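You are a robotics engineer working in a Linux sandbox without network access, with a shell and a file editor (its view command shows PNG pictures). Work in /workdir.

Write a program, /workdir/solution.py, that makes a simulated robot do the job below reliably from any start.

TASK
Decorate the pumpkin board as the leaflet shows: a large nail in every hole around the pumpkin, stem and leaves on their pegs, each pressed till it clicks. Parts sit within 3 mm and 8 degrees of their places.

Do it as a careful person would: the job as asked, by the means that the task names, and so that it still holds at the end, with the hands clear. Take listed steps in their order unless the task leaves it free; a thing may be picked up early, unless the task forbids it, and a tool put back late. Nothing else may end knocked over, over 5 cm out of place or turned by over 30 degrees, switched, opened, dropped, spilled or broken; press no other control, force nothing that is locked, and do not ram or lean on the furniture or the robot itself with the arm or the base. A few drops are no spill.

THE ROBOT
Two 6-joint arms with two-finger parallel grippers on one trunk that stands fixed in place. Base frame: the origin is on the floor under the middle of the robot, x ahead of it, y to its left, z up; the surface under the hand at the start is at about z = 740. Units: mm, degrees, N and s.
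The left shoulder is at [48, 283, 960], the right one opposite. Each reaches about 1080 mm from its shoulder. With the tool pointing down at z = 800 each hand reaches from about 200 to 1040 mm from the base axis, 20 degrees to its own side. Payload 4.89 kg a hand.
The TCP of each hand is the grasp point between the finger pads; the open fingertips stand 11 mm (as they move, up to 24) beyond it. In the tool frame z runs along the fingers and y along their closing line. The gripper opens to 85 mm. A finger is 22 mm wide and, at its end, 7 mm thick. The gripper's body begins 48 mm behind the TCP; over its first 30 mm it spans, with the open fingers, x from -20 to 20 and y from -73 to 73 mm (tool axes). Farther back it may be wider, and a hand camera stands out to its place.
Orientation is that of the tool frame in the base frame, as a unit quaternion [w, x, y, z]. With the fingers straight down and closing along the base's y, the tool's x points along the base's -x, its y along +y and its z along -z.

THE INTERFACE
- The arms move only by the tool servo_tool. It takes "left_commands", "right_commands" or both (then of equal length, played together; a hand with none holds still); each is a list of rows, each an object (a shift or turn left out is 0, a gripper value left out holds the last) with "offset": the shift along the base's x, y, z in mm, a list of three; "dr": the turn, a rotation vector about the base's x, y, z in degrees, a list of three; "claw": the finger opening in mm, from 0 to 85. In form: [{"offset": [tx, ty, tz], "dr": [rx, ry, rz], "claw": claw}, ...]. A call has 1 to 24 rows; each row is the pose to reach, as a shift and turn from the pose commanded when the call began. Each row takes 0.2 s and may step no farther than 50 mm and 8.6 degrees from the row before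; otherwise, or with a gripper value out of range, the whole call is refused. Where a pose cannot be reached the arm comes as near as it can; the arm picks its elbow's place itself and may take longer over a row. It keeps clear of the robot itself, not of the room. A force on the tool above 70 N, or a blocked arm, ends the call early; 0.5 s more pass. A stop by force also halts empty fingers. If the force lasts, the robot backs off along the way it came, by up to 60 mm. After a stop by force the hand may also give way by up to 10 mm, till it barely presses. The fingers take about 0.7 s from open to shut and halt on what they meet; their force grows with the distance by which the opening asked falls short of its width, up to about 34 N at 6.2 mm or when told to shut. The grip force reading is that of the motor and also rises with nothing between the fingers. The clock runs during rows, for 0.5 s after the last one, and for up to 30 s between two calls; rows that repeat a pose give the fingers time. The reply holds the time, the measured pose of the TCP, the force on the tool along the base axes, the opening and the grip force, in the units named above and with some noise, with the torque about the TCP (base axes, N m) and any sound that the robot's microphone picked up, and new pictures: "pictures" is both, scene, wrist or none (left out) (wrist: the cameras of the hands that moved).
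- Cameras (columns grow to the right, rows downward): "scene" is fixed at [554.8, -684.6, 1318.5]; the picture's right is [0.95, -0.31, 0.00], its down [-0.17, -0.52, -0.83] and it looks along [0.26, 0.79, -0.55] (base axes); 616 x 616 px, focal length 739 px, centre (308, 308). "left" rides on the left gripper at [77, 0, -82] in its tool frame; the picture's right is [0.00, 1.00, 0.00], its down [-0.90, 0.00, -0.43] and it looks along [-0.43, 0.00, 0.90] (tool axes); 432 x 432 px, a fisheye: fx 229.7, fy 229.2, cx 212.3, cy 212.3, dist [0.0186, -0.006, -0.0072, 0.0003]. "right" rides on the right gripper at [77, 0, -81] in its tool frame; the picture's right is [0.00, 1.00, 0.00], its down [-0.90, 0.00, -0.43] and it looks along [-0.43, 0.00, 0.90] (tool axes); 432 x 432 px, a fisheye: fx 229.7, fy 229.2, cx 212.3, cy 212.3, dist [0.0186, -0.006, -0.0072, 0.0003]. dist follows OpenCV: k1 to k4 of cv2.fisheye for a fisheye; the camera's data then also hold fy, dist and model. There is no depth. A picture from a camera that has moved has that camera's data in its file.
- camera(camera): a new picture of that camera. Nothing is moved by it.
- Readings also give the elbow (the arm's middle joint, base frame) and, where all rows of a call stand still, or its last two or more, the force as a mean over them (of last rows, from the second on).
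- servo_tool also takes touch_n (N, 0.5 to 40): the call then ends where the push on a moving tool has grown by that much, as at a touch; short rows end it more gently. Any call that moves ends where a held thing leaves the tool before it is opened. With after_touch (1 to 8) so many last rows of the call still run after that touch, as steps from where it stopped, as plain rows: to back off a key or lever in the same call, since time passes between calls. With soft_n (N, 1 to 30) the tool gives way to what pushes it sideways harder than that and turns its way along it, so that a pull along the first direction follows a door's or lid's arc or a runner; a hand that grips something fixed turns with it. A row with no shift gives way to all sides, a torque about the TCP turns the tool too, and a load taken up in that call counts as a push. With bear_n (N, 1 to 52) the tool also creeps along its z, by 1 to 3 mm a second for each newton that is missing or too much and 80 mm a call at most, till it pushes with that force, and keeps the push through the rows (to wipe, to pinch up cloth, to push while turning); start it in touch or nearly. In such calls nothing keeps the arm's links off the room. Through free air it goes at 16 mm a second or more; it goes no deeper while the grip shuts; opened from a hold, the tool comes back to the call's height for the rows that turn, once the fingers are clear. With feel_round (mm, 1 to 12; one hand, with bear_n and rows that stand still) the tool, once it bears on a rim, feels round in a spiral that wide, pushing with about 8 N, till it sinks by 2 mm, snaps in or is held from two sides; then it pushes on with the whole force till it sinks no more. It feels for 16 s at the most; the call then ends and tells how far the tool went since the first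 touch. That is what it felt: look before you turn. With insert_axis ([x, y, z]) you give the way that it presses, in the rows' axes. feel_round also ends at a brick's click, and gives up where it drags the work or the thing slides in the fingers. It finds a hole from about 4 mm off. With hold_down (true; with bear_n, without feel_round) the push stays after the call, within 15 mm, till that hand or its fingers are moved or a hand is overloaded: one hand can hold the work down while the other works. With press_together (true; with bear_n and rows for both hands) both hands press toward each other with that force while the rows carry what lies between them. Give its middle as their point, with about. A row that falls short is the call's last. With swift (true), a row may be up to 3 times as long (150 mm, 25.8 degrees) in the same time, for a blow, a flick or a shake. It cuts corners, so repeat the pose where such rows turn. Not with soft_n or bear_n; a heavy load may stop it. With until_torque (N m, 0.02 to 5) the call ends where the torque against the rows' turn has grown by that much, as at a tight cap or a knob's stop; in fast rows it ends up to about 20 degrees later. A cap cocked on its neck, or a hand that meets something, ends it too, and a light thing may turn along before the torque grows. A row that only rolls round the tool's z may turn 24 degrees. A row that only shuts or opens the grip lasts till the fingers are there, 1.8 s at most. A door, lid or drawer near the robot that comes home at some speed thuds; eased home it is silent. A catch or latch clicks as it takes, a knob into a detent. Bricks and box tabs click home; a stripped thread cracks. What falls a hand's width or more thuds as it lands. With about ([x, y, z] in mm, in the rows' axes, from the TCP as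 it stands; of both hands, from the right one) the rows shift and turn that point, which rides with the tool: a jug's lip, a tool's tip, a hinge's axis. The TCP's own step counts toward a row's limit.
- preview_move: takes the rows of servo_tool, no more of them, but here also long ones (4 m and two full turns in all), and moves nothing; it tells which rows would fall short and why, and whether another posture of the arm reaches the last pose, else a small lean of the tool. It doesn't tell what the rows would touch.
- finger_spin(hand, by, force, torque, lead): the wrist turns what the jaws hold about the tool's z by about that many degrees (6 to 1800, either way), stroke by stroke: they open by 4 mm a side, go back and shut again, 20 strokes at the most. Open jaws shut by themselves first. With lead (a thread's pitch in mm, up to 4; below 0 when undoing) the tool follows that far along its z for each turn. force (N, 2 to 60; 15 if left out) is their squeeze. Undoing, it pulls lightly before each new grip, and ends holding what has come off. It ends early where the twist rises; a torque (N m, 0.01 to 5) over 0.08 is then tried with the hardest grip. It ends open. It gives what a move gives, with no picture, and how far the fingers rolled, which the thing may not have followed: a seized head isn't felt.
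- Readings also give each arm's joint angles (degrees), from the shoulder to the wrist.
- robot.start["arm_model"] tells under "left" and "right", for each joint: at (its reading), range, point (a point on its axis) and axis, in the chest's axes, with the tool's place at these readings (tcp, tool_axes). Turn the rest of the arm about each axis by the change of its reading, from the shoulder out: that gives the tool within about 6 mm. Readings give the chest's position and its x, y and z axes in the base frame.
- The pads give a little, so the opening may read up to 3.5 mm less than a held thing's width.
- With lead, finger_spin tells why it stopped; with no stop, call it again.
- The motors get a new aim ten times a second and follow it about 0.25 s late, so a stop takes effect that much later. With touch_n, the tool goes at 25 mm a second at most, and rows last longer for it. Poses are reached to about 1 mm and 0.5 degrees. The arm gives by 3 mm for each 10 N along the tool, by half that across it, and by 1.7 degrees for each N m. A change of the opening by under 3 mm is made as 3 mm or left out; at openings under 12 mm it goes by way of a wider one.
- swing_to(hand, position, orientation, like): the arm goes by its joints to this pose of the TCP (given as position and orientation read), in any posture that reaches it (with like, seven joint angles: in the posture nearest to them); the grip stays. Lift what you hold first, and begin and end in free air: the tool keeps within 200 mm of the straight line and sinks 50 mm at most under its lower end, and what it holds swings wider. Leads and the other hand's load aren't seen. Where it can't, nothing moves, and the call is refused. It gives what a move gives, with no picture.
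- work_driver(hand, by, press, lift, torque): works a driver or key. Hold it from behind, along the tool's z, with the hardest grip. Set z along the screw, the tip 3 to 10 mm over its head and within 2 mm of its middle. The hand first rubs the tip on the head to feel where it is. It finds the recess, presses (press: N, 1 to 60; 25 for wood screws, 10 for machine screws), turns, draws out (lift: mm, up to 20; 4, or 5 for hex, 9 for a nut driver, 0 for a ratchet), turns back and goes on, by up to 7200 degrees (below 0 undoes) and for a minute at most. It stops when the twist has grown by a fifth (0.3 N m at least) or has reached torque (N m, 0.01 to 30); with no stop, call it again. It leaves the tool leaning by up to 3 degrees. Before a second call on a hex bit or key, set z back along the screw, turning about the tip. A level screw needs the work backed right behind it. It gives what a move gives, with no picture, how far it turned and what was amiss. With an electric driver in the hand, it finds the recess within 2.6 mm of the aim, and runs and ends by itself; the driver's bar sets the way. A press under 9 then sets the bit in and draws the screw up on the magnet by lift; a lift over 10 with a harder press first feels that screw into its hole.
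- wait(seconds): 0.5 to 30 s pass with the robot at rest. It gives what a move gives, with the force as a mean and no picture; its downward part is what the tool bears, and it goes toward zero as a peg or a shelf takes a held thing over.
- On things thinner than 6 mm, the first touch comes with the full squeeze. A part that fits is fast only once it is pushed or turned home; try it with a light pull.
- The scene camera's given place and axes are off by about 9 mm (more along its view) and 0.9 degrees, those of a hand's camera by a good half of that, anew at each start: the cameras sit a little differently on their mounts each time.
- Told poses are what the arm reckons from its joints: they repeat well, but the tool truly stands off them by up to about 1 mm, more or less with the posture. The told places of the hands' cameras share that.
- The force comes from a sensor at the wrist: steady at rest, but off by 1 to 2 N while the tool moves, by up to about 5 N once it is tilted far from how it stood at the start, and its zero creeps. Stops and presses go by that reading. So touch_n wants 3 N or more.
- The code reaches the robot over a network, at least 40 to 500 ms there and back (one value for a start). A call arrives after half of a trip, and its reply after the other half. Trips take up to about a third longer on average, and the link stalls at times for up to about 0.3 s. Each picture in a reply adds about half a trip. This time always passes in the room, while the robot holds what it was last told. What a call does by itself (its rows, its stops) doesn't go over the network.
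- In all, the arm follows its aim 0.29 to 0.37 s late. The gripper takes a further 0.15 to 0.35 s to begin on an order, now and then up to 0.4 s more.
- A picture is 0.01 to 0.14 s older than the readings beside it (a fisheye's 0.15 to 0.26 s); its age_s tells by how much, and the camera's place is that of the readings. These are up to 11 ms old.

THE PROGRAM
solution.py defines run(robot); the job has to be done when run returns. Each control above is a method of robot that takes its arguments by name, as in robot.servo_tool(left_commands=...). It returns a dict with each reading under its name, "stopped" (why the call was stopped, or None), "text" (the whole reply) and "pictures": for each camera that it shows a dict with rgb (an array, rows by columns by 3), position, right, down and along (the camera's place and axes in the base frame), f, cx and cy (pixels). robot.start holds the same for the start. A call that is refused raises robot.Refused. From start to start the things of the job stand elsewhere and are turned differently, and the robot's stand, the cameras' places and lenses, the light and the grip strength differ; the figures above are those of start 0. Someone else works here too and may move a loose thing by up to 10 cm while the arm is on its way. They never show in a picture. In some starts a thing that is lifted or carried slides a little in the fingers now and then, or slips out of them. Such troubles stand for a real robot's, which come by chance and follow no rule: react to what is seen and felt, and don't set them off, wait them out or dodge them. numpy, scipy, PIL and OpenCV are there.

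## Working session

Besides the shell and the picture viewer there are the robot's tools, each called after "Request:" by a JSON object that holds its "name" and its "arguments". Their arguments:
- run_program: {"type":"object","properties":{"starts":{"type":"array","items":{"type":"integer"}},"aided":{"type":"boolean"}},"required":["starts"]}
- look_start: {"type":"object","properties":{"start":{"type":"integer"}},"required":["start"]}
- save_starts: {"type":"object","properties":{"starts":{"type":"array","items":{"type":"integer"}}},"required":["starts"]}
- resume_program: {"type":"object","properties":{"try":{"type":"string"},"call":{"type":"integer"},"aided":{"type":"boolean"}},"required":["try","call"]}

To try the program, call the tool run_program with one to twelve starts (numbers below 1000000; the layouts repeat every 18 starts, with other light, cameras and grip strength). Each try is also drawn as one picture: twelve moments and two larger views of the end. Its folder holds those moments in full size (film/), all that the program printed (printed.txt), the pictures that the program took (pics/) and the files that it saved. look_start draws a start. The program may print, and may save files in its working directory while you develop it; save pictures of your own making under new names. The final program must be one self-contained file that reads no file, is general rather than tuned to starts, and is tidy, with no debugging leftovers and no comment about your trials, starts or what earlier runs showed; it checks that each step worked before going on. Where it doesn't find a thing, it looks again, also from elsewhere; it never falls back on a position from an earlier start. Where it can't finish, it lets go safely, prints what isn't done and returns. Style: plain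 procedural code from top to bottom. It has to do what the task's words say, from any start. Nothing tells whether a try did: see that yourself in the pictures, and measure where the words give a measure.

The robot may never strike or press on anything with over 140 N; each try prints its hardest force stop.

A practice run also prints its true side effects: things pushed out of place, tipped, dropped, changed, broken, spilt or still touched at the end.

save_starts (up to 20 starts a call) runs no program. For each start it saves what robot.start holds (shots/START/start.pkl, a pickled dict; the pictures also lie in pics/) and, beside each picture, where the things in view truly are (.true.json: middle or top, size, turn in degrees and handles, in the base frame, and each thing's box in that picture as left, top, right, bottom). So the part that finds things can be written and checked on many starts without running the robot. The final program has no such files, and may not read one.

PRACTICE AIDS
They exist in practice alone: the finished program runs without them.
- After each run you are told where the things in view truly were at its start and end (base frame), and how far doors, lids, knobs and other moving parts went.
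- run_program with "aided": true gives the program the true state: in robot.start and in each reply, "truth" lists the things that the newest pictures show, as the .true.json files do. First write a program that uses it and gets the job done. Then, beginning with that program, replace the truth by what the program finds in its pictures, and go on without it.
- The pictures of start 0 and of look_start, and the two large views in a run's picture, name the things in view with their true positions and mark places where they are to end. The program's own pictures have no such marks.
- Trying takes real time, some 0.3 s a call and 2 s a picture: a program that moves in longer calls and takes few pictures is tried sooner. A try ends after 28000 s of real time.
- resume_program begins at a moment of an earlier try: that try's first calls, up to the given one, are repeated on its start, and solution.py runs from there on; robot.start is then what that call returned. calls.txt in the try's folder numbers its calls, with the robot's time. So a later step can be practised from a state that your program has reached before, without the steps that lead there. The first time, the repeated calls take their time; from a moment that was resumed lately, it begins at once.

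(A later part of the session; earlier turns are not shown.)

```bash
cd /workdir; cat src/80_act.py; cat src/00_head.py
```

```text
# ---------------------------------------------------------------- taking and laying down

LOOK_OPENING = 50


def middle_of(thing):
    return shapes_of(thing)[0][0].mean(0)


def find_again(thing, pics):
    """The thing as the pictures show it at or near its old place, or None."""
    middle = middle_of(thing)
    for block in S['blocks']:
        follow_block(block, pics)
    if thing['name'] != 'nail':
        return find_part(thing['name'], pics, grid(middle, 80, 2.0))
    if thing['stance'] == 'standing':
        found = find_standing_nails(pics)
    elif thing['stance'] == 'propped':
        found = find_propped_nails(pics, [middle])
    else:
        found = find_loose_nails(pics, grid(middle, 50, 1.0), 0.2 if thing['score'] > SURE else 0.3)
    others = [other for other in S['loose'] if other is not thing and other['name'] == 'nail' and other['score'] > SURE
              and other['stance'] == thing['stance']]
    found = [nail for nail in found if nail['stance'] == thing['stance'] and np.linalg.norm(nail['pose'][:2] - middle) < 35
             and not any(same_nail(nail['pose'], other['pose']) for other in others)]
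    return max(found, key=lambda nail: nail['score'] + 0.2 * same_nail(nail['pose'], thing['pose']), default=None)


def examine(hand, thing, pics):
    """Updates the thing from the pictures, and from views all round it where they leave a doubt; forgets it if it is gone."""
    found = find_again(thing, pics) if pics else None
    if not (found and found['score'] > SURE and found['lead'] > 0.25 and abs(wrap(found['pose'][2] - thing['pose'][2])) < 90):
        note('doubt', found and (found['pose'], round(float(found['score']), 2), round(float(found['lead']), 2)))
        pics = pics + look_over(hand, [middle_of(thing) + 30 * along(bearing) for bearing in (0, 120, 240)], 115)
        found = find_again(thing, pics) if pics else None
    note('look', thing['name'], thing['pose'], thing['score'], '->', found and (found['pose'], round(float(found['score']), 2), round(float(found['lead']), 2)))
    if found:
        thing.update(found, examined=True)
    else:
        if thing['score'] > SURE:
            S['search'] = [spot for spot in (thing.get('origin'), thing['pose'][:2]) if spot is not None]
        forget(thing)
    return bool(found)


def look_before_grip(hand, thing, grip):
    """Pictures of the thing with the hand turned as it is to grip."""
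    room, pose = obstacles(hand), grip_pose(hand, thing, grip)
    opening = max(LOOK_OPENING, grip['opening'] + 8)
    pics = look_over(hand, [middle_of(thing)], 125, [(*pose[3:], 0)], opening) or look_over(hand, [middle_of(thing)], 125)
    for width in (opening, grip['opening']):
        over = hover(hand, pose, width, room)
        if over is not None and travel(hand, over, width, room):
            return pics + [look(hand)]
    return pics


def draw_out(hand, nail):
    """Pulls the gripped nail from its block, and every other time rocks it too; returns whether the block has stayed."""
    start, block = S['pose'][hand], min(S['blocks'], key=lambda pose: np.linalg.norm(pose[:2] - nail['pose'][:2]))
    rocking = [moved(start, np.r_[1.5 * along(170 * k), 0.45 * k]) for k in range(32) for _ in range(3)]
    follow(hand, ([raised(start, 8)] if len(nail['failed']) % 2 else rocking) + [raised(start, 16)] * 2)
    if follow_block(block, [look(hand)]):
        return True
    lower(hand, 16, 5.0, 4.0)
    return False


def grasp(hand, thing, grip, load):
    """Shuts the fingers on the thing; it counts as held if they have it as planned, else they open again."""
    low = S['pose'][hand][2] - S['table'][hand] - thing['foot']
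    try:
        width = set_fingers(hand, 0)
        note('width', width, S['reading'][hand + '_gripper_force'])
        as_planned = {'askew': width > 8, 'slant': width < 12}.get(grip['kind'], abs(width - grip['width']) < 2.6)
        if as_planned and (width > 1 or grip['kind'] == 'faces') and (thing['stance'] != 'standing' or draw_out(hand, thing)):
            S['held'] = dict(thing=dict(thing), grip=grip, load=load, width=width, low=low, tries=0)
            forget(thing)
    finally:
        if not S['held']:
            set_fingers(hand, grip['opening'])


def take(hand, thing, grip):
    """Grips the thing and lifts it; returns whether the fingers hold it as planned."""
    room, pose, load = obstacles(hand), grip_pose(hand, thing, grip), load_of(hand, thing, grip)
    over = hover(hand, pose, grip['opening'], room, load)
    if over is None or not travel(hand, over, grip['opening'], room):
        note('no way to grip')
        return False
    pose = unwound(hand, pose)
    ends = carried(pose, hand_points(round(grip['opening']))[0])
    if grip['kind'] == 'faces':
        floor, reach = 0.8, 2.3
    elif thing['stance'] != 'lying':
        floor, reach = 0.0, 0.0
    else:
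        floor = ends[:, 2].min() - S['table'][hand] - thing['foot']
        reach = floor + 2.5
    touched = lower(hand, over[2] - pose[2] - 4, 6.0, 4.0) or lower(hand, 4 + reach)
    height = S['pose'][hand][2] - pose[2] + floor
    note('take', hand, grip['kind'], grip['tilt'], grip['yaw'], grip['point'], 'touched', touched, height, measured(hand)[0] - pose[:3])
    if height < 2.5:
        rise(hand, max(floor, 0.4) if touched else reach)
        grasp(hand, thing, grip, load)
    rise(hand, over[2] - S['pose'][hand][2], 5.0)
    return bool(S['held'])


def check_grip(hand):
    held, width = S['held'], opening_of(hand)
    if abs(width - held['width']) > 1.5:
        held['width'] = width
        if width < 1:
            lose(hand)
        raise RuntimeError(f"the {held['thing']['name']} has slipped")


def carry(hand, goal):
    if not travel(hand, goal, None, obstacles(hand)):
        raise RuntimeError(f"there is no way to carry the {S['held']['thing']['name']}")
    check_grip(hand)


def let_go(hand, lift=30):
    set_fingers(hand, max(S['held']['grip']['opening'], opening_of(hand) + 6))
    S['held'] = None
    rise(hand, lift, 6.0)


def put_down_here(hand):
    """Lowers the held thing onto whatever is under it."""
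    lower(hand, S['pose'][hand][2] - S['table'][hand], 4.0, 2.5)
    S['search'] = [S['pose'][hand][:2]]
    let_go(hand)


def lay_down(hand, goal):
    """Lays the held thing on a free spot, turned so that it is easy to take."""
    held = S['held']
    thing, grip = held['thing'], dict(held['grip'], **held['grip'].get('laid', {}))
    held['tries'] += 1
    lying = plan_rest(hand, thing, grip, goal) if held['tries'] < 3 else None
    if lying is None:
        put_down_here(hand)
        return
    pose = grip_pose(hand, lying, grip)
    carry(hand, raised(pose, 35))
    lower(hand, 28, 5.0, 3.0) or lower(hand, 7.5)
    note('laid', lying['pose'], S['pose'][hand][2] - pose[2], opening_of(hand))
    let_go(hand)
    S['loose'].append(dict(lying, score=1.0, origin=thing['pose'][:2]))


# ---------------------------------------------------------------- setting things into the board

PROBES = ((0, 0), (1.8, 0), (-1.8, 0), (0.9, 1.6), (-0.9, -1.6), (0.9, -1.6), (-0.9, 1.6), (3.6, 0), (-3.6, 0))


def over_pumpkin(hand, hole):
    """Brings the held nail over the pumpkin's middle, turned as the hole needs it, and finds the board from there."""
    for _ in range(3):
        yaws = setting_yaws(hand, hole, obstacles(hand))
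        if not yaws:
            break
        middle = placed(S['board'], PUMPKIN_MIDDLE) - 20 * along(yaws[0])
        carry(hand, nail_pose(hand, middle, 14, yaws[0]))
        before = S['board']
        if not follow_board(look(hand)):
            find_board(hand)
        elif np.abs(S['board'] - before).max() < 5:
            return middle, S['pose'][hand][3]
    raise RuntimeError('there is no way to the hole')


def set_nail(hand, hole):
    """Feels the held nail into the hole and pushes it down."""
    middle, yaw = over_pumpkin(hand, hole)
    note('board', S['board'])
    if not (lower(hand, 8, 5.0, 2.0) or lower(hand, 11)):
        raise RuntimeError('the nail does not reach the board')
    drop = S['pose'][hand][2] - nail_pose(hand, middle, 0, yaw)[2]
    tip = HELD_TIP + drop * NAIL_AXIS
    S['held']['load'] = np.linspace(HELD_HEAD, tip, 10)
    rise(hand, 9)
    spot = placed(S['board'], HOLES[hole])
    carry(hand, nail_pose(hand, spot, 8, yaw, tip))
    follow_board(look(hand), fit_board)
    note('nail', hole, 'yaw', yaw, 'drop', drop, placed(np.r_[0, 0, -yaw], placed(S['board'], HOLES[hole]) - spot))
    spot = placed(S['board'], HOLES[hole])
    for offset in PROBES:
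        flat = nail_pose(hand, placed(np.r_[spot, yaw], offset), 0, yaw, tip)
        glide(hand, raised(flat, 2.5))
        lower(hand, 7, 3.0, 0.5)
        depth = flat[2] - S['pose'][hand][2]
        note('probe', offset, depth, placed(np.r_[0, 0, -yaw], (measured(hand)[0] - flat[:3])[:2]))
        if depth > 1.0:
            check_grip(hand)
            S['set'].append(hole)
            lower(hand, 21 - depth, 17.0, 0.8)
            note('pushed', flat[2] - measured(hand)[0][2], placed(np.r_[0, 0, -yaw], (measured(hand)[0] - flat[:3])[:2]), S['clicked'], S['reading'][hand + '_wrist_force'])
            return
        rise(hand, 2.5)
    rise(hand, 10)


def held_part(hand, pic, guess):
    """The held part's pose as the picture shows it."""
    name = S['held']['thing']['name']
    foot = measured(hand)[0][2] - S['table'][hand] - S['held']['low']
    pose, agreement = fit_outline([pic], part_outline(name), guess, foot, PART_THICK, 2, tint=0.6)
    note('held', pose - guess, agreement)
    if agreement < 0.4:
        raise RuntimeError(f'the {name} has shifted in the fingers')
    return pose


def set_part(hand, name):
    """Works the held part onto its peg and pushes it down."""
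    grip = S['held']['grip']
    attitudes = [(*grip_pose(hand, on_board(name), grip)[3:], 0)]
    pics = look_over(hand, [placed(S['board'], PUMPKIN_MIDDLE)], 165, attitudes, S['held']['width'])
    if not (pics and follow_board(pics[0])):
        find_board(hand)
    home = grip_pose(hand, on_board(name), grip)
    home[2] = board_top(hand) + S['held']['low']
    carry(hand, raised(home, 30))
    home, part = unwound(hand, home), on_board(name)['pose']
    for height in (14, 11.5):
        pic = look(hand)
        follow_board(pic, fit_board)
        error = (measured(hand)[0] - home[:3])[:2]
        part = held_part(hand, pic, part + np.r_[error, 0])
        goal = on_board(name)['pose']
        spin = wrap(goal[2] - part[2])
        note('part', name, goal - part, S['board'])
        home = np.r_[placed(np.r_[goal[:2], spin], home[:2] + error - part[:2]), home[2], home[3] + spin, home[4]]
        part = goal
        glide(hand, raised(home, height))
    lower(hand, 6, 3.0, 0.4)
    note('touch', S['pose'][hand][2] - home[2], measured(hand)[0] - home[:3])
    for radius in (0.8, 1.4, 2.0, 2.6, None):
        height = S['pose'][hand][2] - home[2]
        if height < PEG_TALL - 1.6:
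            check_grip(hand)
            S['set'].append(name)
            lower(hand, height + 7, 17.0, 0.7)
            note('pushed', measured(hand)[0] - home[:3], S['clicked'], S['reading'][hand + '_wrist_force'])
            if S['clicked'] or S['pose'][hand][2] - home[2] < 3:
                return
            S['set'].remove(name)
            break
        if radius:
            top = raised(home, height - 1.3)
            spiral = [moved(top, np.r_[(radius - 0.6 + a / 1200) * along(a), 0]) for a in np.linspace(0, 720, 20)]
            follow(hand, [top, *spiral, top, top])
            lower(hand, 3, 3.0, 0.4)
            note('wiggled', radius, S['pose'][hand][2] - home[2], measured(hand)[0] - home[:3])
    rise(hand, 20)


def place_of(goal):
    """Where the thing for this goal stands, and how high its top is over the board."""
    return (placed(S['board'], PEGS[goal]), PART_THICK) if goal in PEGS else (placed(S['board'], HOLES[goal]), NAIL_STANDS)


def is_on_peg(hand, name):
    spot = place_of(name)[0]
    pics = look_over(hand, [spot], 150)
    part = find_part(name, pics, grid(spot, 80, 2.0)) if pics else None
    note('on peg', part and part['pose'] - on_board(name)['pose'])
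    return bool(part) and np.linalg.norm(part['pose'][:2] - spot) < 5 and abs(wrap(part['pose'][2] - S['board'][2])) < 12


def go_over_top(hand, goal):
    """Brings the shut fingers 25 mm over the set thing; returns the pose in which they would touch it, or None."""
    spot, top = place_of(goal)
    room = obstacles(hand)
    poses = np.array([pose_for(np.array([0, 0, fingertip(0)]), np.r_[spot, board_top(hand) + top], yaw, tilt)
                      for yaw in range(-180, 180, 15) for tilt in (0, -8, 8, -16, 16, -25, 25)])
    costs = strain(hand, raised(poses, 25)) + np.abs(poses[:, 4]) / 4 + np.abs(wrap(poses[:, 3] - S['pose'][hand][3])) / 90
    for pose in poses[np.argsort(costs)[:20]]:
        if is_clear(hand, raised(pose, 6)[None], 0, room)[0] and travel(hand, raised(pose, 25), 0, room):
            return pose
    return None


def press_home(hand, goal):
    """Presses on the set thing with the shut fingers till it clicks; returns how high it then stands, or None."""
    pose = go_over_top(hand, goal)
    if pose is None:
        raise RuntimeError('there is no way to press')
    touched = lower(hand, 13, 6.0, 3.0) or lower(hand, 15)
    touched &= goal not in PEGS or S['pose'][hand][2] - pose[2] < PEG_TALL - 3
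    rest = S['reading'][hand + '_wrist_force'][2]
    note('press touch', touched, measured(hand)[0] - pose[:3], rest)
    for _ in range(12):
        if touched and not S['clicked'] and S['reading'][hand + '_wrist_force'][2] - rest < 47:
            rise(hand, -2.5, 0.8)
            note('press', measured(hand)[0] - pose[:3], S['reading'][hand + '_wrist_force'], S['clicked'])
    height = measured(hand)[0][2] - pose[2]
    rise(hand, pose[2] + 25 - S['pose'][hand][2], 5.0)
    return height if touched else None


def brush_heads(hand):
    """Circles the shut fingers just over the set nails on the hand's side, to topple a nail that leans on one."""
    holes = [k for k in range(len(HOLES)) if k in S['set'] and SIDE[hand] * (place_of(k)[0] - S['board'][:2])[1] >= 0]
    if holes:
        find_board(hand)
    for hole in holes:
        pose = go_over_top(hand, hole)
        if pose is not None:
            lower(hand, 22, 3.0, 1.0)
            middle = S['pose'][hand]
            note('brush', hole, middle[2] - pose[2], pose[3:])
            follow(hand, [moved(middle, np.r_[7 * along(bearing), 0]) for bearing in range(0, 361, 30)] + [middle])
            rise(hand, pose[2] + 25 - middle[2])


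def finish(hand, goal):
    """Lets go of the set thing and sees to it that it has clicked."""
    if S['held']:
        let_go(hand, 25)
    height = 0.0
    if not S['clicked']:
        find_board(hand)
        height = press_home(hand, goal) if goal not in PEGS or is_on_peg(hand, goal) else None
    if height is None:
        S['set'].remove(goal)
        S['search'] = [place_of(goal)[0]]
    elif S['clicked'] or height < 0.6:
        S['done'].append(goal)
"""Decorates the pumpkin board: stem, leaves, the right eight nails, then the left eight.

The hand cameras map the table and find the board, the parts and the nails. Each thing is looked at
again before it is gripped, laid down handier if need be, felt into its place and pressed till it
clicks. What has slipped or been moved is searched for and taken again.

Units are mm, degrees and N. A hand's attitude is (yaw, tilt): yaw about the vertical, tilt about
the fingers' closing line, positive where the hand's camera goes up.
"""
from functools import lru_cache
from itertools import islice, product

import cv2
import numpy as np
from scipy import ndimage
from scipy.optimize import least_squares
from scipy.spatial.transform import Rotation

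HANDS = ('right', 'left')
SIDE = {'right': -1, 'left': 1}
OTHER = {'right': 'left', 'left': 'right'}
UP = np.array([0.0, 0.0, 1.0])

# The kit, in the board's frame: origin in the board's middle, the stem toward +y.
BOARD_HALF, BOARD_THICK = 125.0, 18.0
HOLES = np.array([
    (26.75, 53.2), (58.44, 44.05), (83.4, 20.77), (96.23, -10.18), (91.62, -43.75), (75.33, -73.31),
    (45.78, -88.27), (13.99, -94.16), (-19.61, -93.68), (-51.39, -91.79), (-79.91, -73.62),
    (-96.27, -43.92), (-97.33, -10.3), (-82.4, 20.4), (-60.0, 45.38), (-27.31, 54.77)])
PLANK_LINES = (-77.0, -25.0, 25.0, 72.5)
PUMPKIN_MIDDLE = np.array([0.0, -20.0])
PUMPKIN_RADII = np.array([
    102.2, 102.0, 101.6, 100.4, 98.3, 96.0, 93.9, 92.9, 88.4, 85.3, 82.0, 82.8, 81.8, 78.4, 74.8,
    73.7, 74.9, 78.7, 83.0, 84.5, 86.6, 90.0, 93.2, 94.7, 95.7, 95.9, 96.9, 98.4, 100.7, 103.0,
    104.8, 105.7, 105.1, 104.8, 103.9, 103.2, 101.8, 99.7, 97.9, 95.5, 89.3, 89.7, 86.4, 82.1, 83.8,
    83.6, 81.5, 83.8, 87.3, 88.2, 88.3, 90.0, 94.8, 97.2, 98.3, 98.6, 99.4, 100.3, 100.9, 101.3])

PART_THICK, PEG_TALL, PEG_HALF = 12.0, 9.0, 4.0
PEGS = {'stem': np.array([-0.5, 73.4]), 'yellow leaf': np.array([-53.4, 82.3]), 'green leaf': np.array([39.6, 85.4])}
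STEM_CORNERS = np.array([
    (-14.3, 60.2), (13.5, 60.2), (11.8, 76), (7.8, 93), (0.5, 106.5), (-10.8, 114.5), (-24.5, 112.3),
    (-31.3, 102.4), (-23.5, 97.5), (-16.5, 101.3), (-10.3, 95.2), (-9.7, 79)])
LEAF_ENDS = {'yellow leaf': np.array([(-36.7, 79.5), (-99.5, 92.2)]), 'green leaf': np.array([(22.8, 81.4), (84.8, 96.0)])}
LEAF_HALF_WIDTHS = np.array([0, 8.5, 13.4, 15.8, 16.9, 16.8, 16.4, 14.5, 12.8, 10.2, 7.3, 4.0, 0])
BLOCK = np.array([(-74, -36), (74, -36), (74, 36), (-74, 36)], float)
SQUARE = np.array([(-1, -1), (1, -1), (1, 1), (-1, 1)], float)
NAIL_LENGTH, HEAD_BACK, HEAD_RADIUS, NAIL_SLOPE, NAIL_STANDS = 39.0, 19.0, 5.5, 6.0, 28.0

SURE = 0.5  # The score from which on something seen is taken for real.
S = {}  # All that is known of the robot, the table and the job so far.
```

```bash
cd /workdir; cat src/65_grips.py src/55_propped.py; head -c 1500 runs/041_start139/calls.txt; cat dev/strip.py | head -60; cat dev/mk.sh
```

```text
# ---------------------------------------------------------------- choosing grips and places

CAMERA = np.array([77.0, 0.0, -82.0])
HELD_HEAD = np.array([-7.3, 0.0, 20.6])
PICK_TILT = 50.0
SET_TILT = PICK_TILT - 90 + NAIL_SLOPE
NAIL_AXIS = attitude(0, SET_TILT).T @ -UP
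HELD_TIP = HELD_HEAD + NAIL_LENGTH * NAIL_AXIS
# Spot, yaw and width of the grip across each part's sides.
PART_GRIPS = {'stem': ((0, 8), 90, 24.8), 'yellow leaf': ((-7, 1.2), -10.5, 34.0), 'green leaf': ((7, 1.6), 13.2, 34.0)}
TILTS = (0, 10, -10, 20, -20, 30, -30, 40, 50)


def pad_point(width, tilt, height):
    """The middle of the pads at this height over their lowest corner."""
    s, c = np.sin(np.radians(abs(tilt))), np.cos(np.radians(tilt))
    inward = min(11, height / (2 * s + 1e-9))
    return np.array([np.sign(tilt) * (inward - 11), 0, fingertip(width) - (height - inward * s) / c])


def grips_for(thing):
    """The ways to take a thing: each brings a point of the tool to a spot of the thing.

    For a nail that doesn't lie flat, laid tells how spot, yaw and tilt change when it is laid down.
    """
    def grip(kind, point, spot, yaw, tilt, width, opening, cost, **laid):
        return dict(kind=kind, point=point, spot=spot, yaw=yaw, tilt=tilt, width=width, opening=opening, cost=cost, **laid)

    head = (-HEAD_BACK, 0, HEAD_RADIUS)
    if thing['name'] != 'nail':
        middle, heading, width = PART_GRIPS[thing['name']]
        ways = [('sides', middle, heading, width, 0)]
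        for skew in range(-75, 91, 15):
            x, y = placed(np.r_[0, 0, -heading - skew], part_outline(thing['name'])).T
            spot = placed(np.r_[0, 0, heading + skew], (x.mean(), (y.min() + y.max()) / 2))
            ways.append(('askew', spot, heading + skew, np.ptp(y), 2.5 + abs(np.sin(np.radians(2 * skew))) + abs(skew) / 90))
        return [grip(kind, pad_point(width, tilt, 4.5), (*spot, 6), yaw + flip, tilt, width, span + spare,
                     price + abs(tilt - 10) / 20 + (spare < 10))
                for kind, spot, yaw, span, price in ways for flip in (0, 180) for tilt in TILTS for spare in (7, 13)]
    if thing['stance'] == 'standing':
        return [grip('rim', np.array([-1.0, 0, 17.0]), (0, 0, NAIL_STANDS - 1), yaw, -30, 10.4, 20, 0,
                     laid=dict(spot=(-HEAD_BACK, 0, 14), yaw=180, tilt=45)) for yaw in range(0, 360, 30)]
    if thing['stance'] == 'upended':
        return [grip('stalk', (0, 0, fingertip(3) - 5) - height * UP @ attitude(0, tilt), (0, 0, 0), yaw, tilt, 2.5, 14,
                     height / 20 + abs(tilt + 15) / 20, laid=dict(spot=head, yaw=0, tilt=tilt + 50))
                for yaw in range(0, 360, 15) for tilt in (-30, -15, 0) for height in (24, 35)]
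    if thing['stance'] == 'propped':
        slope = np.tan(np.radians(thing['rise']))
        ways = product((0, -6, 6, -12, 12), (2, 4, 6), (0, 180), (0, 20, -20), TILTS, (17, 11))
        return [grip('slant', pad_point(3, tilt, depth), (x, 0, 3.5 + x * slope), flip + skew, tilt, 2.5,
                     opening + 0.45 * abs(skew), abs(tilt) / 20 + abs(skew) / 15 + abs(x) / 8 + 3 - depth / 2 + (opening < 15),
                     laid=dict(spot=(x, 0, depth + 0.5))) for x, depth, flip, skew, tilt, opening in ways]
    grips = [grip('head', HELD_HEAD, head, 180, PICK_TILT, 10.4, opening, cost) for opening, cost in ((20, 0), (16, 1))]
    for flip, tilt in [(flip, tilt) for flip in (0, 180) for tilt in TILTS]:
        price = abs(tilt - 5) / 20
        grips += [grip('shank', pad_point(3, tilt, 3.0 - 0.1 * x), (x, 0, 3.5 - 0.1 * x), flip + skew, tilt, 2.5,
                       opening + 0.45 * abs(skew), price + abs(skew) / 15 + abs(x + 3) / 8 + (12 - opening) / 4)
                  for x in (-3, 4, 11, 18) for skew in (0, 15, -15, 30, -30) for opening in (12, 8)]
        grips += [grip('faces', np.array([x, 0, fingertip(1) + 1.9]), head, 90 + flip + skew, tilt,
                       1.0, 12, 1.5 + price + abs(skew) / 12 + (x / 9) ** 2)
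                  for x in (0, 5, -5, 8, -8, 11, -11) for skew in (0, 10, -10, 20, -20)]
    return grips


def grip_pose(hand, thing, grip):
    spot = np.r_[placed(thing['pose'], grip['spot'][:2]), S['table'][hand] + thing['foot'] + grip['spot'][2]]
    return pose_for(grip['point'], spot, thing['pose'][2] + grip['yaw'], grip['tilt'])


def load_of(hand, thing, grip):
    """Points on the underside of the held thing, in the tool's frame."""
    if grip['kind'] == 'head':
        return np.linspace(HELD_HEAD, HELD_TIP, 10)
    outline = np.linspace((-20, 0), (20, 0), 10) if thing['name'] == 'nail' else edge_points(part_outline(thing['name']), 4)[0]
    pose = grip_pose(hand, thing, grip)
    heights = S['table'][hand] + thing['foot'] + outline[:, 0] * np.sin(np.radians(thing.get('rise', 0)))
    return (at_height(placed(thing['pose'], outline), heights) - pose[:3]) @ attitude(*pose[3:])


def hover(hand, pose, opening, room, load=NO_LOAD, least=30):
    """The lowest pose over this one from which the hand can move off sideways, or None."""
    poses = np.array([raised(pose, least + more) for more in (0, 12, 28, 60)])
    good = np.isfinite(strain(hand, poses)) & is_clear(hand, poses, opening, room, 6.0, load)
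    return poses[good.argmax()] if good.any() else None


def can_grip(hand, thing, grip, room, fit):
    pose = grip_pose(hand, thing, grip)
    return (np.isfinite(strain(hand, pose[None])[0])
            and all(is_clear(hand, pose[None], opening, room, fit=fit)[0] for opening in (grip['opening'], grip['width']))
            and hover(hand, pose, grip['opening'], room, load_of(hand, thing, grip)) is not None)


def on_board(name):
    """The part as it is to lie."""
    return dict(name=name, pose=np.r_[placed(S['board'], PEGS[name]), S['board'][2]], foot=BOARD_THICK)


def nail_pose(hand, spot, height, yaw, tip=HELD_TIP, tilt=SET_TILT):
    """The pose that holds the nail upright, its tip at this height over a spot of the board."""
    return pose_for(tip, np.r_[spot, board_top(hand) + height], yaw, tilt)


def setting_yaws(hand, hole, room):
    """The yaws at which the hand can set a nail into the hole and see it do so, the best first."""
    spot, middle = placed(S['board'], HOLES[hole]), placed(S['board'], PUMPKIN_MIDDLE)
    others = placed(S['board'], HOLES[[k for k in range(len(HOLES)) if k in S['set']]]) - spot
    options = []
    for yaw in range(-180, 180, 10):
        poses = np.array([nail_pose(hand, spot, -14, yaw), nail_pose(hand, spot, 25, yaw),
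                          nail_pose(hand, middle - 20 * along(yaw), -3, yaw)])
        seen = placed(np.r_[0, 0, -yaw], others)
        hidden = ((np.abs(seen[:, 1]) < 12) & (np.abs(seen[:, 0] + 20) < 50)).any()
        cost = strain(hand, poses).max() + abs(posture(hand, poses)[2][0]) / 40 + 3 * hidden
        if cost < 20 and is_clear(hand, poses, 20, room, 1.0).all():
            options.append((cost, yaw))
    return [yaw for _, yaw in sorted(options)]


def leads_home(hand, thing, grip, goal, room):
    """Whether the hand can set the thing into its place without another grip."""
    if thing['name'] != 'nail':
        return can_grip(hand, on_board(goal), grip, room, 'tight')
    if ('yaws', goal) not in room:
        room['yaws', goal] = setting_yaws(hand, goal, room)
    return grip['kind'] == 'head' and len(room['yaws', goal]) > 0


def grip_key(hand, grip):
    return hand, grip['kind'], grip['yaw'], grip['tilt']


def best_grip(thing, goal, rooms, direct):
    """The cheapest way to take a thing, as (cost, hand, grip, direct), or None."""
    grips = [grip for grip in grips_for(thing) if not direct or grip['kind'] in ('head', 'sides')]
    options = []
    for hand in rooms if grips else ():
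        poses = np.array([grip_pose(hand, thing, grip) for grip in grips])
        costs = strain(hand, raised(poses, 30))
        if direct and thing['name'] != 'nail':
            costs += strain(hand, np.array([raised(grip_pose(hand, on_board(goal), grip), 30) for grip in grips]))
        for cost, grip in zip(costs, grips):
            cost += grip['cost'] + (hand != S['active']) + 3 * thing['failed'].count(grip_key(hand, grip))
            cost += 1.5 * sum(key[1] == grip['kind'] for key in thing['failed'])
            options += [(cost + more, hand, grip, fit) for more, fit in ((0, 'roomy'), (2.5, 'tight')) if cost < np.inf]
    for cost, hand, grip, fit in sorted(options, key=lambda option: option[0]):
        if can_grip(hand, thing, grip, rooms[hand], fit) and (not direct or leads_home(hand, thing, grip, goal, rooms[hand])):
            return cost + 7 * (not direct), hand, grip, direct
    return None


def plan_pick(thing, goal):
    """The cheaper of taking the thing straight to its place and of laying it down handier first."""
    rooms = {hand: obstacles(hand, thing, thing['foot']) for hand in HANDS}
    plan = None if thing.get('leaning') else best_grip(thing, goal, rooms, True)
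    if plan and (plan[0] < 7 or 'rests' in thing):
        return plan
    plans = [plan for plan in (plan, best_grip(thing, goal, rooms, False)) if plan]
    return min(plans, key=lambda plan: plan[0]) if plans else None


def plan_rest(hand, thing, grip, goal):
    """Where to lay the held thing so that it is easy to take again: the thing as it would lie, or None."""
    rooms = {other: obstacles(other) for other in HANDS}
    spots = cells(20).reshape(-1, 2)
    free = ndimage.distance_transform_edt(rooms[hand]['tight'][::4, ::4] == 0) * 4
    free = np.minimum(lookup(enlarge(free, 4), spots), spots[:, 0] - S['front'] - 25)
    costs = np.linalg.norm(spots - (590, 150 * SIDE[hand]), axis=1) + 5 * np.maximum(90 - free, 0)
    options, earlier = [], thing.get('rests', [])
    for tried, k in enumerate(np.argsort(np.where(free > 45, costs, np.inf))[:min(60, (free > 45).sum())]):
        for heading in range(0, 360, 20):
            lying = dict(thing, pose=np.r_[spots[k], heading], foot=0.0, stance='lying', rise=0, leaning=False, failed=[],
                         rests=earlier + [heading])
            if abs(wrap(heading)) > 25 and can_grip(hand, lying, grip, rooms[hand], 'roomy'):
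                plans = [best_grip(dict(lying, pose=lying['pose'] + [0, 0, roll]), goal, rooms, True) for roll in (-15, 0, 15)]
                if all(plans):
                    cost = plans[0][0] + plans[2][0] + 5 * earlier.count(heading)
                    options.append((cost + strain(hand, grip_pose(hand, lying, grip)[None])[0], lying))
        if options and min(cost for cost, _ in options) < 4 + tried:
            break
    return min(options, key=lambda option: option[0])[1] if options else None


def viewpoints(hand, spot, attitudes, room, opening, lowest=125):
    """Clear poses that bring the hand's camera close over a spot of the table, the best first."""
    shifts = [np.zeros(2)] + [r * along(a) for r in (30, 60, 100) for a in range(0, 360, 45)]
    places = np.array([(*shift, height) for shift in shifts for height in lowest + np.array([0, 15, 35, 60, 95, 145])])
    poses, costs = [], []
    for yaw, tilt, price in attitudes:
        axes = attitude(yaw, tilt)
        sight = -places @ axes
        aimed = (np.abs(np.degrees(np.arctan2(-sight[:, 0], sight[:, 2])) - 15) < 40) & (np.abs(sight[:, 1]) < 0.6 * sight[:, 2])
        tcp = np.r_[spot, S['table'][hand]] + places - axes @ CAMERA
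        poses.append(np.c_[tcp, np.tile((yaw, tilt), (len(places), 1))][aimed])
        costs.append((price + places[:, 2] + 1.2 * np.linalg.norm(places[:, :2], axis=1))[aimed])
    poses, costs = np.concatenate(poses), np.concatenate(costs)
    costs = costs + 5 * strain(hand, poses)
    for k in np.argsort(costs)[:np.isfinite(costs).sum()]:
        if is_clear(hand, poses[k][None], opening, room, 10.0)[0]:
            yield poses[k]


def axis_points(nails, lengths):
    """Points at these lengths along nails given as rows of (x, y, height, heading, rise)."""
    flat, up = along(nails[:, 4]).T
    return nails[:, None, :3] + np.c_[flat[:, None] * along(nails[:, 3]), up][:, None] * np.asarray(lengths)[:, None]


def resting(nails, ground):
    """The height and rise at which each nail would rest, with its first end on the ground."""
    reaches = np.arange(0, 34, 2.0)
    under = lookup(ground, nails[:, None, :2] + reaches[:, None] * along(nails[:, 3])[:, None])
    return np.c_[under[:, 0] + 4, np.degrees(np.arctan2(under[:, 1:] - under[:, :1] - 2.5, reaches[1:])).max(1)]


def shank_layers(pic):
    """The picture's brightness and greyness; its edges as cosine and sine of twice their heading, and where it is clear."""
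    light = cv2.GaussianBlur(np.log(pic['grey'] + 25), (0, 0), 0.7)
    colour = np.abs(pic['hue'][..., :2] - S['table_hue'][pic['hand']]).sum(-1)
    down, right = np.gradient(light)
    xx, xy, yy = (cv2.GaussianBlur(a, (0, 0), 1.4) for a in (right * right, right * down, down * down))
    edges = np.dstack([yy - xx, -2 * xy]) / (xx + yy + 0.015 ** 2)[..., None]
    greyness = np.clip(1.5 - colour / 0.25, 0, 1)
    return np.dstack([light, greyness]).astype(np.float32), np.dstack([edges, pic['clear']]).astype(np.float32)


def shank_scores(views, nails, kinds):
    """How well the views show a shank along each axis: light over the table, grey over colours, by its edges over white."""
    points = axis_points(nails, np.r_[np.linspace(2, 37, 11), -8, 47])
    kind = lookup(kinds, points)
    on_white, on_block, on_part = kind == 1, kind == 2, kind == 3
    total, seen = 0, 0
    for pic, tones, edges in views:
        spots = points + S['table'][pic['hand']] * UP
        across = np.cross(spots[:, -1] - spots[:, -2], spots[:, 5] - pic['place'])[:, None]
        across *= 3.2 / np.linalg.norm(across, axis=-1, keepdims=True)
        left, middle, right = (np.moveaxis(sample(pic, spots + side * across, tones), -1, 0) for side in (-1, 0, 1))
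        lighter, greyer = middle - np.maximum(left, right)
        found = sample(pic, spots, edges)
        doubled = along(2 * heading_of(np.diff(project(pic, spots[:, -2:]), axis=1)[:, 0].T))
        even = np.clip(1.5 - np.abs(left - right)[0] / 0.3, 0, 1) * ((np.minimum(left, right) - middle)[0] < 0.2)
        signs = [even * (found[..., :2] * doubled[:, None]).sum(-1), greyer / 0.6,
                 middle[1] * (middle[0] > 4.3) * (points[..., 2] < 42)]
        clear = found[..., 2] > 0.9
        total += clear * np.clip(np.select([on_white, on_block, on_part], signs, middle[1] * lighter / 0.1), -0.1, 1)
        seen += clear
    shown = total / np.maximum(seen, 0.6 * len(views))
    halves = np.array([shown[:, :6].mean(1), shown[:, 5:11].mean(1)])
    plain = (shown * ~on_white)[:, :11].sum(1) / np.maximum((~on_white)[:, :11].sum(1), 2)
    return (halves.min(0) + halves.mean(0) + plain) / 3 - 0.3 * np.maximum(shown[:, 11:].max(1), 0)


def find_propped_nails(pics, middles):
    """Nails within 45 mm of the middles that lie across a step or on a part, each heading for its upper end."""
    ground, kinds = supports(), np.zeros(CELLS, np.uint8)
    rng, found = np.random.default_rng(0), []
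    for pose, outline in slabs():
        paint(kinds, placed(pose, outline), 2 if outline is BLOCK else 1)
    for name in set(PEGS) & set(S['set']):
        outline = placed(S['board'], PEGS[name] + part_outline(name))
        paint(ground, outline, BOARD_THICK + PART_THICK)
        paint(kinds, outline - 2 * normals_of(outline), 3)
    pics = [dict(pic, clear=pic['clear_with_parts']) for pic in pics]
    for middle in middles:
        nails = rng.uniform([-45, -45, 0, 0, 0], [45, 45, 0, 360, 0], (150000, 5)) + np.r_[middle, 0, 0, 0]
        nails[:, 2::2] = resting(nails, ground)
        nails = nails[((np.abs(nails[:, 4] + 4) > 3) | (nails[:, 2] > BOARD_THICK + 5)) & (nails[:, 4] < 45)]
        near = sorted(pics, key=lambda pic: -view_weight(pic, at_height(middle, board_top(pic['hand']))))[:6]
        if len(nails) < 100 or len(near) < 2:
            continue
        views = [(pic, *shank_layers(pic)) for pic in near]
        nails = nails[np.argsort(-shank_scores(views, nails, kinds))[:20]]
        rests = nails[:, None, 2::2]
        for spread in (1.0, 1.0, 0.6, 0.6, 0.3):
            tries = nails[:, None] + spread * rng.normal(0, [1.5, 1.5, 1.5, 3, 3], (len(nails), 120, 5))
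            tries[..., 2::2] = np.clip(tries[..., 2::2], rests - (2.5, 7), rests + (2.5, 7))
            scores = shank_scores(views, tries.reshape(-1, 5), kinds).reshape(len(nails), -1)
            nails = tries[np.arange(len(nails)), scores.argmax(1)]
        for nail, centre, score in zip(nails, axis_points(nails, [HEAD_BACK])[:, 0], scores.max(1)):
            found.append(dict(name='nail', pose=np.r_[centre[:2], nail[3] + 180 * (nail[4] < 0)], foot=centre[2] - 3.5,
                              rise=abs(nail[4]), stance='propped', score=min(0.7 * score, SURE), lead=1.0))
    return distinct(nail for nail in found if nail['score'] > 0.3)
1 2.5 s servo_tool
2 5.3 s servo_tool
3 8.6 s servo_tool
4 8.9 s camera
5 11.6 s servo_tool
6 11.9 s camera
7 14.6 s servo_tool
8 15.0 s camera
9 17.4 s servo_tool
10 17.7 s camera
11 20.4 s servo_tool
12 20.8 s camera
13 24.3 s servo_tool
14 24.7 s camera
15 28.0 s servo_tool
16 28.4 s camera
17 31.4 s servo_tool
18 31.8 s camera
19 34.4 s servo_tool
20 34.8 s camera
21 37.5 s servo_tool
22 37.8 s camera
23 41.9 s servo_tool
24 42.2 s camera
25 45.2 s servo_tool
26 45.6 s camera
27 51.0 s servo_tool
28 53.5 s servo_tool
29 53.8 s camera
30 56.5 s servo_tool
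31 56.8 s camera
32 59.4 s servo_tool
33 59.8 s camera
34 62.5 s servo_tool
35 62.8 s camera
36 68.2 s servo_tool
37 68.6 s camera
38 74.0 s servo_tool
39 85.6 s servo_tool
40 86.0 s camera
41 88.0 s servo_tool
42 88.4 s camera
43 92.0 s servo_tool
44 92.4 s camera
45 95.6 s servo_tool
46 96.0 s camera
47 102.0 s servo_tool
48 103.9 s servo_tool
49 104.2 s camera
50 107.2 s servo_tool
51 107.6 s camera
52 113.6 s servo_tool
53 114.0 s camera
54 117.0 s servo_tool
55 117.4 s camera
56 120.4 s servo_tool
57 120.8 s camera
58 124.0 s servo_tool
59 124.4 s camera
60 127.5 s servo_tool
61 127.8 s camera
62 130.9 s servo_tool
63 131.2 s camera
64 134.3 s servo_tool
65 134.6 s camera
66 137.7 s servo_tool
67 138.0 s camera
68 141.1 s servo_tool
69 141.4 s camera
70 146.9 s servo_tool
71 147.2 s camera
72 150.3 s servo_tool
73 150.6 s camera
74 153.7 s servo_tool
75 154.0 s camera
76 156.1 s servo_tool
77 162.1 s servo_tool
78 16"""Builds the final solution.py from src: drops the note() calls, and lists unused names."""
import ast, glob, sys, re, builtins
skip = sys.argv[1:]
text = ''.join(open(f).read() for f in sorted(glob.glob('/workdir/src/[0-9]*.py')) if not any(k in f for k in skip))
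tree = ast.parse(text)
drop = set()
for node in ast.walk(tree):
    if isinstance(node, ast.Expr) and isinstance(node.value, ast.Call) and getattr(node.value.func, 'id', '') == 'note':
        drop |= set(range(node.lineno, node.end_lineno + 1))
text = ''.join(l for k, l in enumerate(text.splitlines(True), 1) if k not in drop)
text = re.sub(r'\n+(# -{20,})', r'\n\n\n\1', text)
text = re.sub(r'\n{4,}', '\n\n\n', text)
tree = ast.parse(text)
loads = {n.id for n in ast.walk(tree) if isinstance(n, ast.Name) and isinstance(n.ctx, ast.Load)}
top = set()
for node in tree.body:
    if isinstance(node, ast.FunctionDef): top.add(node.name)
    elif isinstance(node, (ast.Import, ast.ImportFrom)): top |= {(a.asname or a.name) for a in node.names}
    else: top |= {n.id for n in ast.walk(node) if isinstance(n, ast.Name) and isinstance(n.ctx, ast.Store)}
print('unused top-level:', sorted(top - loads - {'run'}))
for node in tree.body:
    if isinstance(node, ast.FunctionDef):
        names = [n for n in ast.walk(node) if isinstance(n, ast.Name)]
        stored = {n.id for n in names if isinstance(n.ctx, ast.Store)}
        args = {a.arg for n in ast.walk(node) if isinstance(n, ast.arguments) for a in n.args + ([n.kwarg] if n.kwarg else []) + ([n.vararg] if n.vararg else [])}
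        inner = {n.name for n in ast.walk(node) if isinstance(n, (ast.FunctionDef, ast.ExceptHandler)) and n is not node}
        used = {n.id for n in names if isinstance(n.ctx, ast.Load)}
        if (stored | args) - used - {'_'}: print('unused in', node.name, (stored | args) - used - {'_'})
        unknown = used - stored - args - inner - top - set(dir(builtins))
        if unknown: print('UNKNOWN in', node.name, unknown)
print(len(text.splitlines()), 'lines; longest', max(map(len, text.splitlines())))
open('/workdir/solution.py', 'w').write(text)
#!/bin/bash
cd /workdir/dev; cat "$@" > /workdir/solution.py
```

```bash
cd /workdir; for s in 137 139 159; do ls -l --time-style=full-iso runs/041_start$s/pics | sed -n '2,3p;$p'; stat -c '%y %z %n' runs/041_start$s/printed.txt runs/041_start$s/calls.txt; done; cat runs/041_start139/pics/$(ls runs/041_start139/pics | grep json | sed -n 200p); cat dev/mont.py; cat dev/tail_116.py; cat dev/r.sh; sed -n 1,60p dev/mkstate.py
python3 - <<'E'
import glob,json,numpy as np
for s in (139,159):
    fs=sorted(glob.glob(f'/workdir/runs/041_start{s}/pics/*.json'),key=lambda f:int(f.split('/')[-1].split('_')[0]))
    print(s,len(fs),fs[-1])
E
```

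```text
-rw-r--r-- 1 agent agent    269 1970-01-01 00:00:00.000000000 +0000 000_left.json
-rw-r--r-- 1 agent agent 258304 1970-01-01 00:00:00.000000000 +0000 000_left.png
-rw-r--r-- 1 agent agent 260556 1970-01-01 00:00:00.000000000 +0000 888_left.png
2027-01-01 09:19:59.614785430 +0000 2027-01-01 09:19:59.614785430 +0000 runs/041_start137/printed.txt
1970-01-01 00:00:00.000000000 +0000 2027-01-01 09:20:47.327664191 +0000 runs/041_start137/calls.txt
-rw-r--r-- 1 agent agent    271 1970-01-01 00:00:00.000000000 +0000 000_left.json
-rw-r--r-- 1 agent agent 242307 1970-01-01 00:00:00.000000000 +0000 000_left.png
-rw-r--r-- 1 agent agent 241079 1970-01-01 00:00:00.000000000 +0000 992_left.png
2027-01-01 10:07:53.021753471 +0000 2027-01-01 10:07:53.021753471 +0000 runs/041_start139/printed.txt
1970-01-01 00:00:00.000000000 +0000 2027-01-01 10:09:18.999770610 +0000 runs/041_start139/calls.txt
-rw-r--r-- 1 agent agent    267 1970-01-01 00:00:00.000000000 +0000 000_left.json
-rw-r--r-- 1 agent agent 275862 1970-01-01 00:00:00.000000000 +0000 000_left.png
-rw-r--r-- 1 agent agent 275659 1970-01-01 00:00:00.000000000 +0000 987_left.png
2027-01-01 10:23:41.791663670 +0000 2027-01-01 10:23:41.791663670 +0000 runs/041_start159/printed.txt
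1970-01-01 00:00:00.000000000 +0000 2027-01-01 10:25:21.091805774 +0000 runs/041_start159/calls.txt
{"position": [706.6, 24.3, 1003.4], "right": [0.0049, 1.0, 0.0004], "down": [0.9649, -0.0048, 0.2625], "along": [0.2625, -0.0009, -0.9649], "f": 229.7, "cx": 212.3, "cy": 212.3, "fy": 229.2, "dist": [0.0186, -0.006, -0.0072, 0.0003], "model": "fisheye", "age_s": 0.23}import sys,cv2,numpy as np,pickle
def mont(ims,cols,out,size=None):
    if size: ims=[cv2.resize(i,(size,size),interpolation=cv2.INTER_CUBIC) for i in ims]
    while len(ims)%cols: ims.append(np.zeros_like(ims[0]))
    cv2.imwrite(out,np.vstack([np.hstack(ims[i:i+cols]) for i in range(0,len(ims),cols)]))
if __name__=='__main__':
    L=pickle.load(open(f'/workdir/runs/{sys.argv[1]}/log.pkl','rb'))
    cols=int(sys.argv[2]); size=int(sys.argv[3])
    if len(sys.argv)>4: L=[L[int(i)] for i in sys.argv[4].split(',')]
    ims=[]
    for p in L:
        im=p['rgb'][:,:,::-1]
        if len(sys.argv)>5 and p['cam']!='scene':
            x0,y0,w=map(int,sys.argv[5].split(',')); im=im[y0:y0+w,x0:x0+w]
        im=cv2.resize(im,(size,size),interpolation=cv2.INTER_CUBIC)
        cv2.putText(im,p['tag'],(5,20),0,0.6,(0,0,255),2); ims.append(im)
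    mont(ims,cols,'/workdir/v/a.png')
def run(robot):
    S.update(pickle.load(open('/workdir/dev/state_116.pkl','rb')))
    S.update(robot=robot, reading=robot.start, search=[], n=0, loose=[], set=list(PEGS)+list(range(15)), done=list(PEGS)+list(range(15)), surveys=[0,18,18])
    for hand in HANDS: take_bearings(hand)
    for _ in range(40):
        try:
            if 15 in S['done'] or not advance(15): break
        except RuntimeError as trouble: note('TROUBLE',repr(trouble))
    withdraw(); print(S['done'])
#!/bin/bash
cd /workdir; (cat src/[0-9]*.py dev/hook.py; echo "RUN='$1'; $2"; cat dev/tail_res.py dev/tail.py) > solution.py; python3 -m py_compile solution.py
exec(open('/workdir/dev/off.py').read())
run,n=sys.argv[1],int(sys.argv[2])
st=pickle.load(open(f'/workdir/runs/{run}/S.pkl','rb')); L=read_log(run)
p=min((p for p in L if p['n']>n),key=lambda p:p['n']); st.update(pickle.loads(p['S']))
st.update(search=[],surveys=[0],held=None)
for t in st['loose']: t['failed']=[]
pickle.dump(st,open(f'/workdir/dev/state_{run}.pkl','wb')); print(p['n'],st['blocks'],len(st['loose']))
139 545 /workdir/runs/041_start139/pics/2045_right.json
159 765 /workdir/runs/041_start159/pics/2824_left.json
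```

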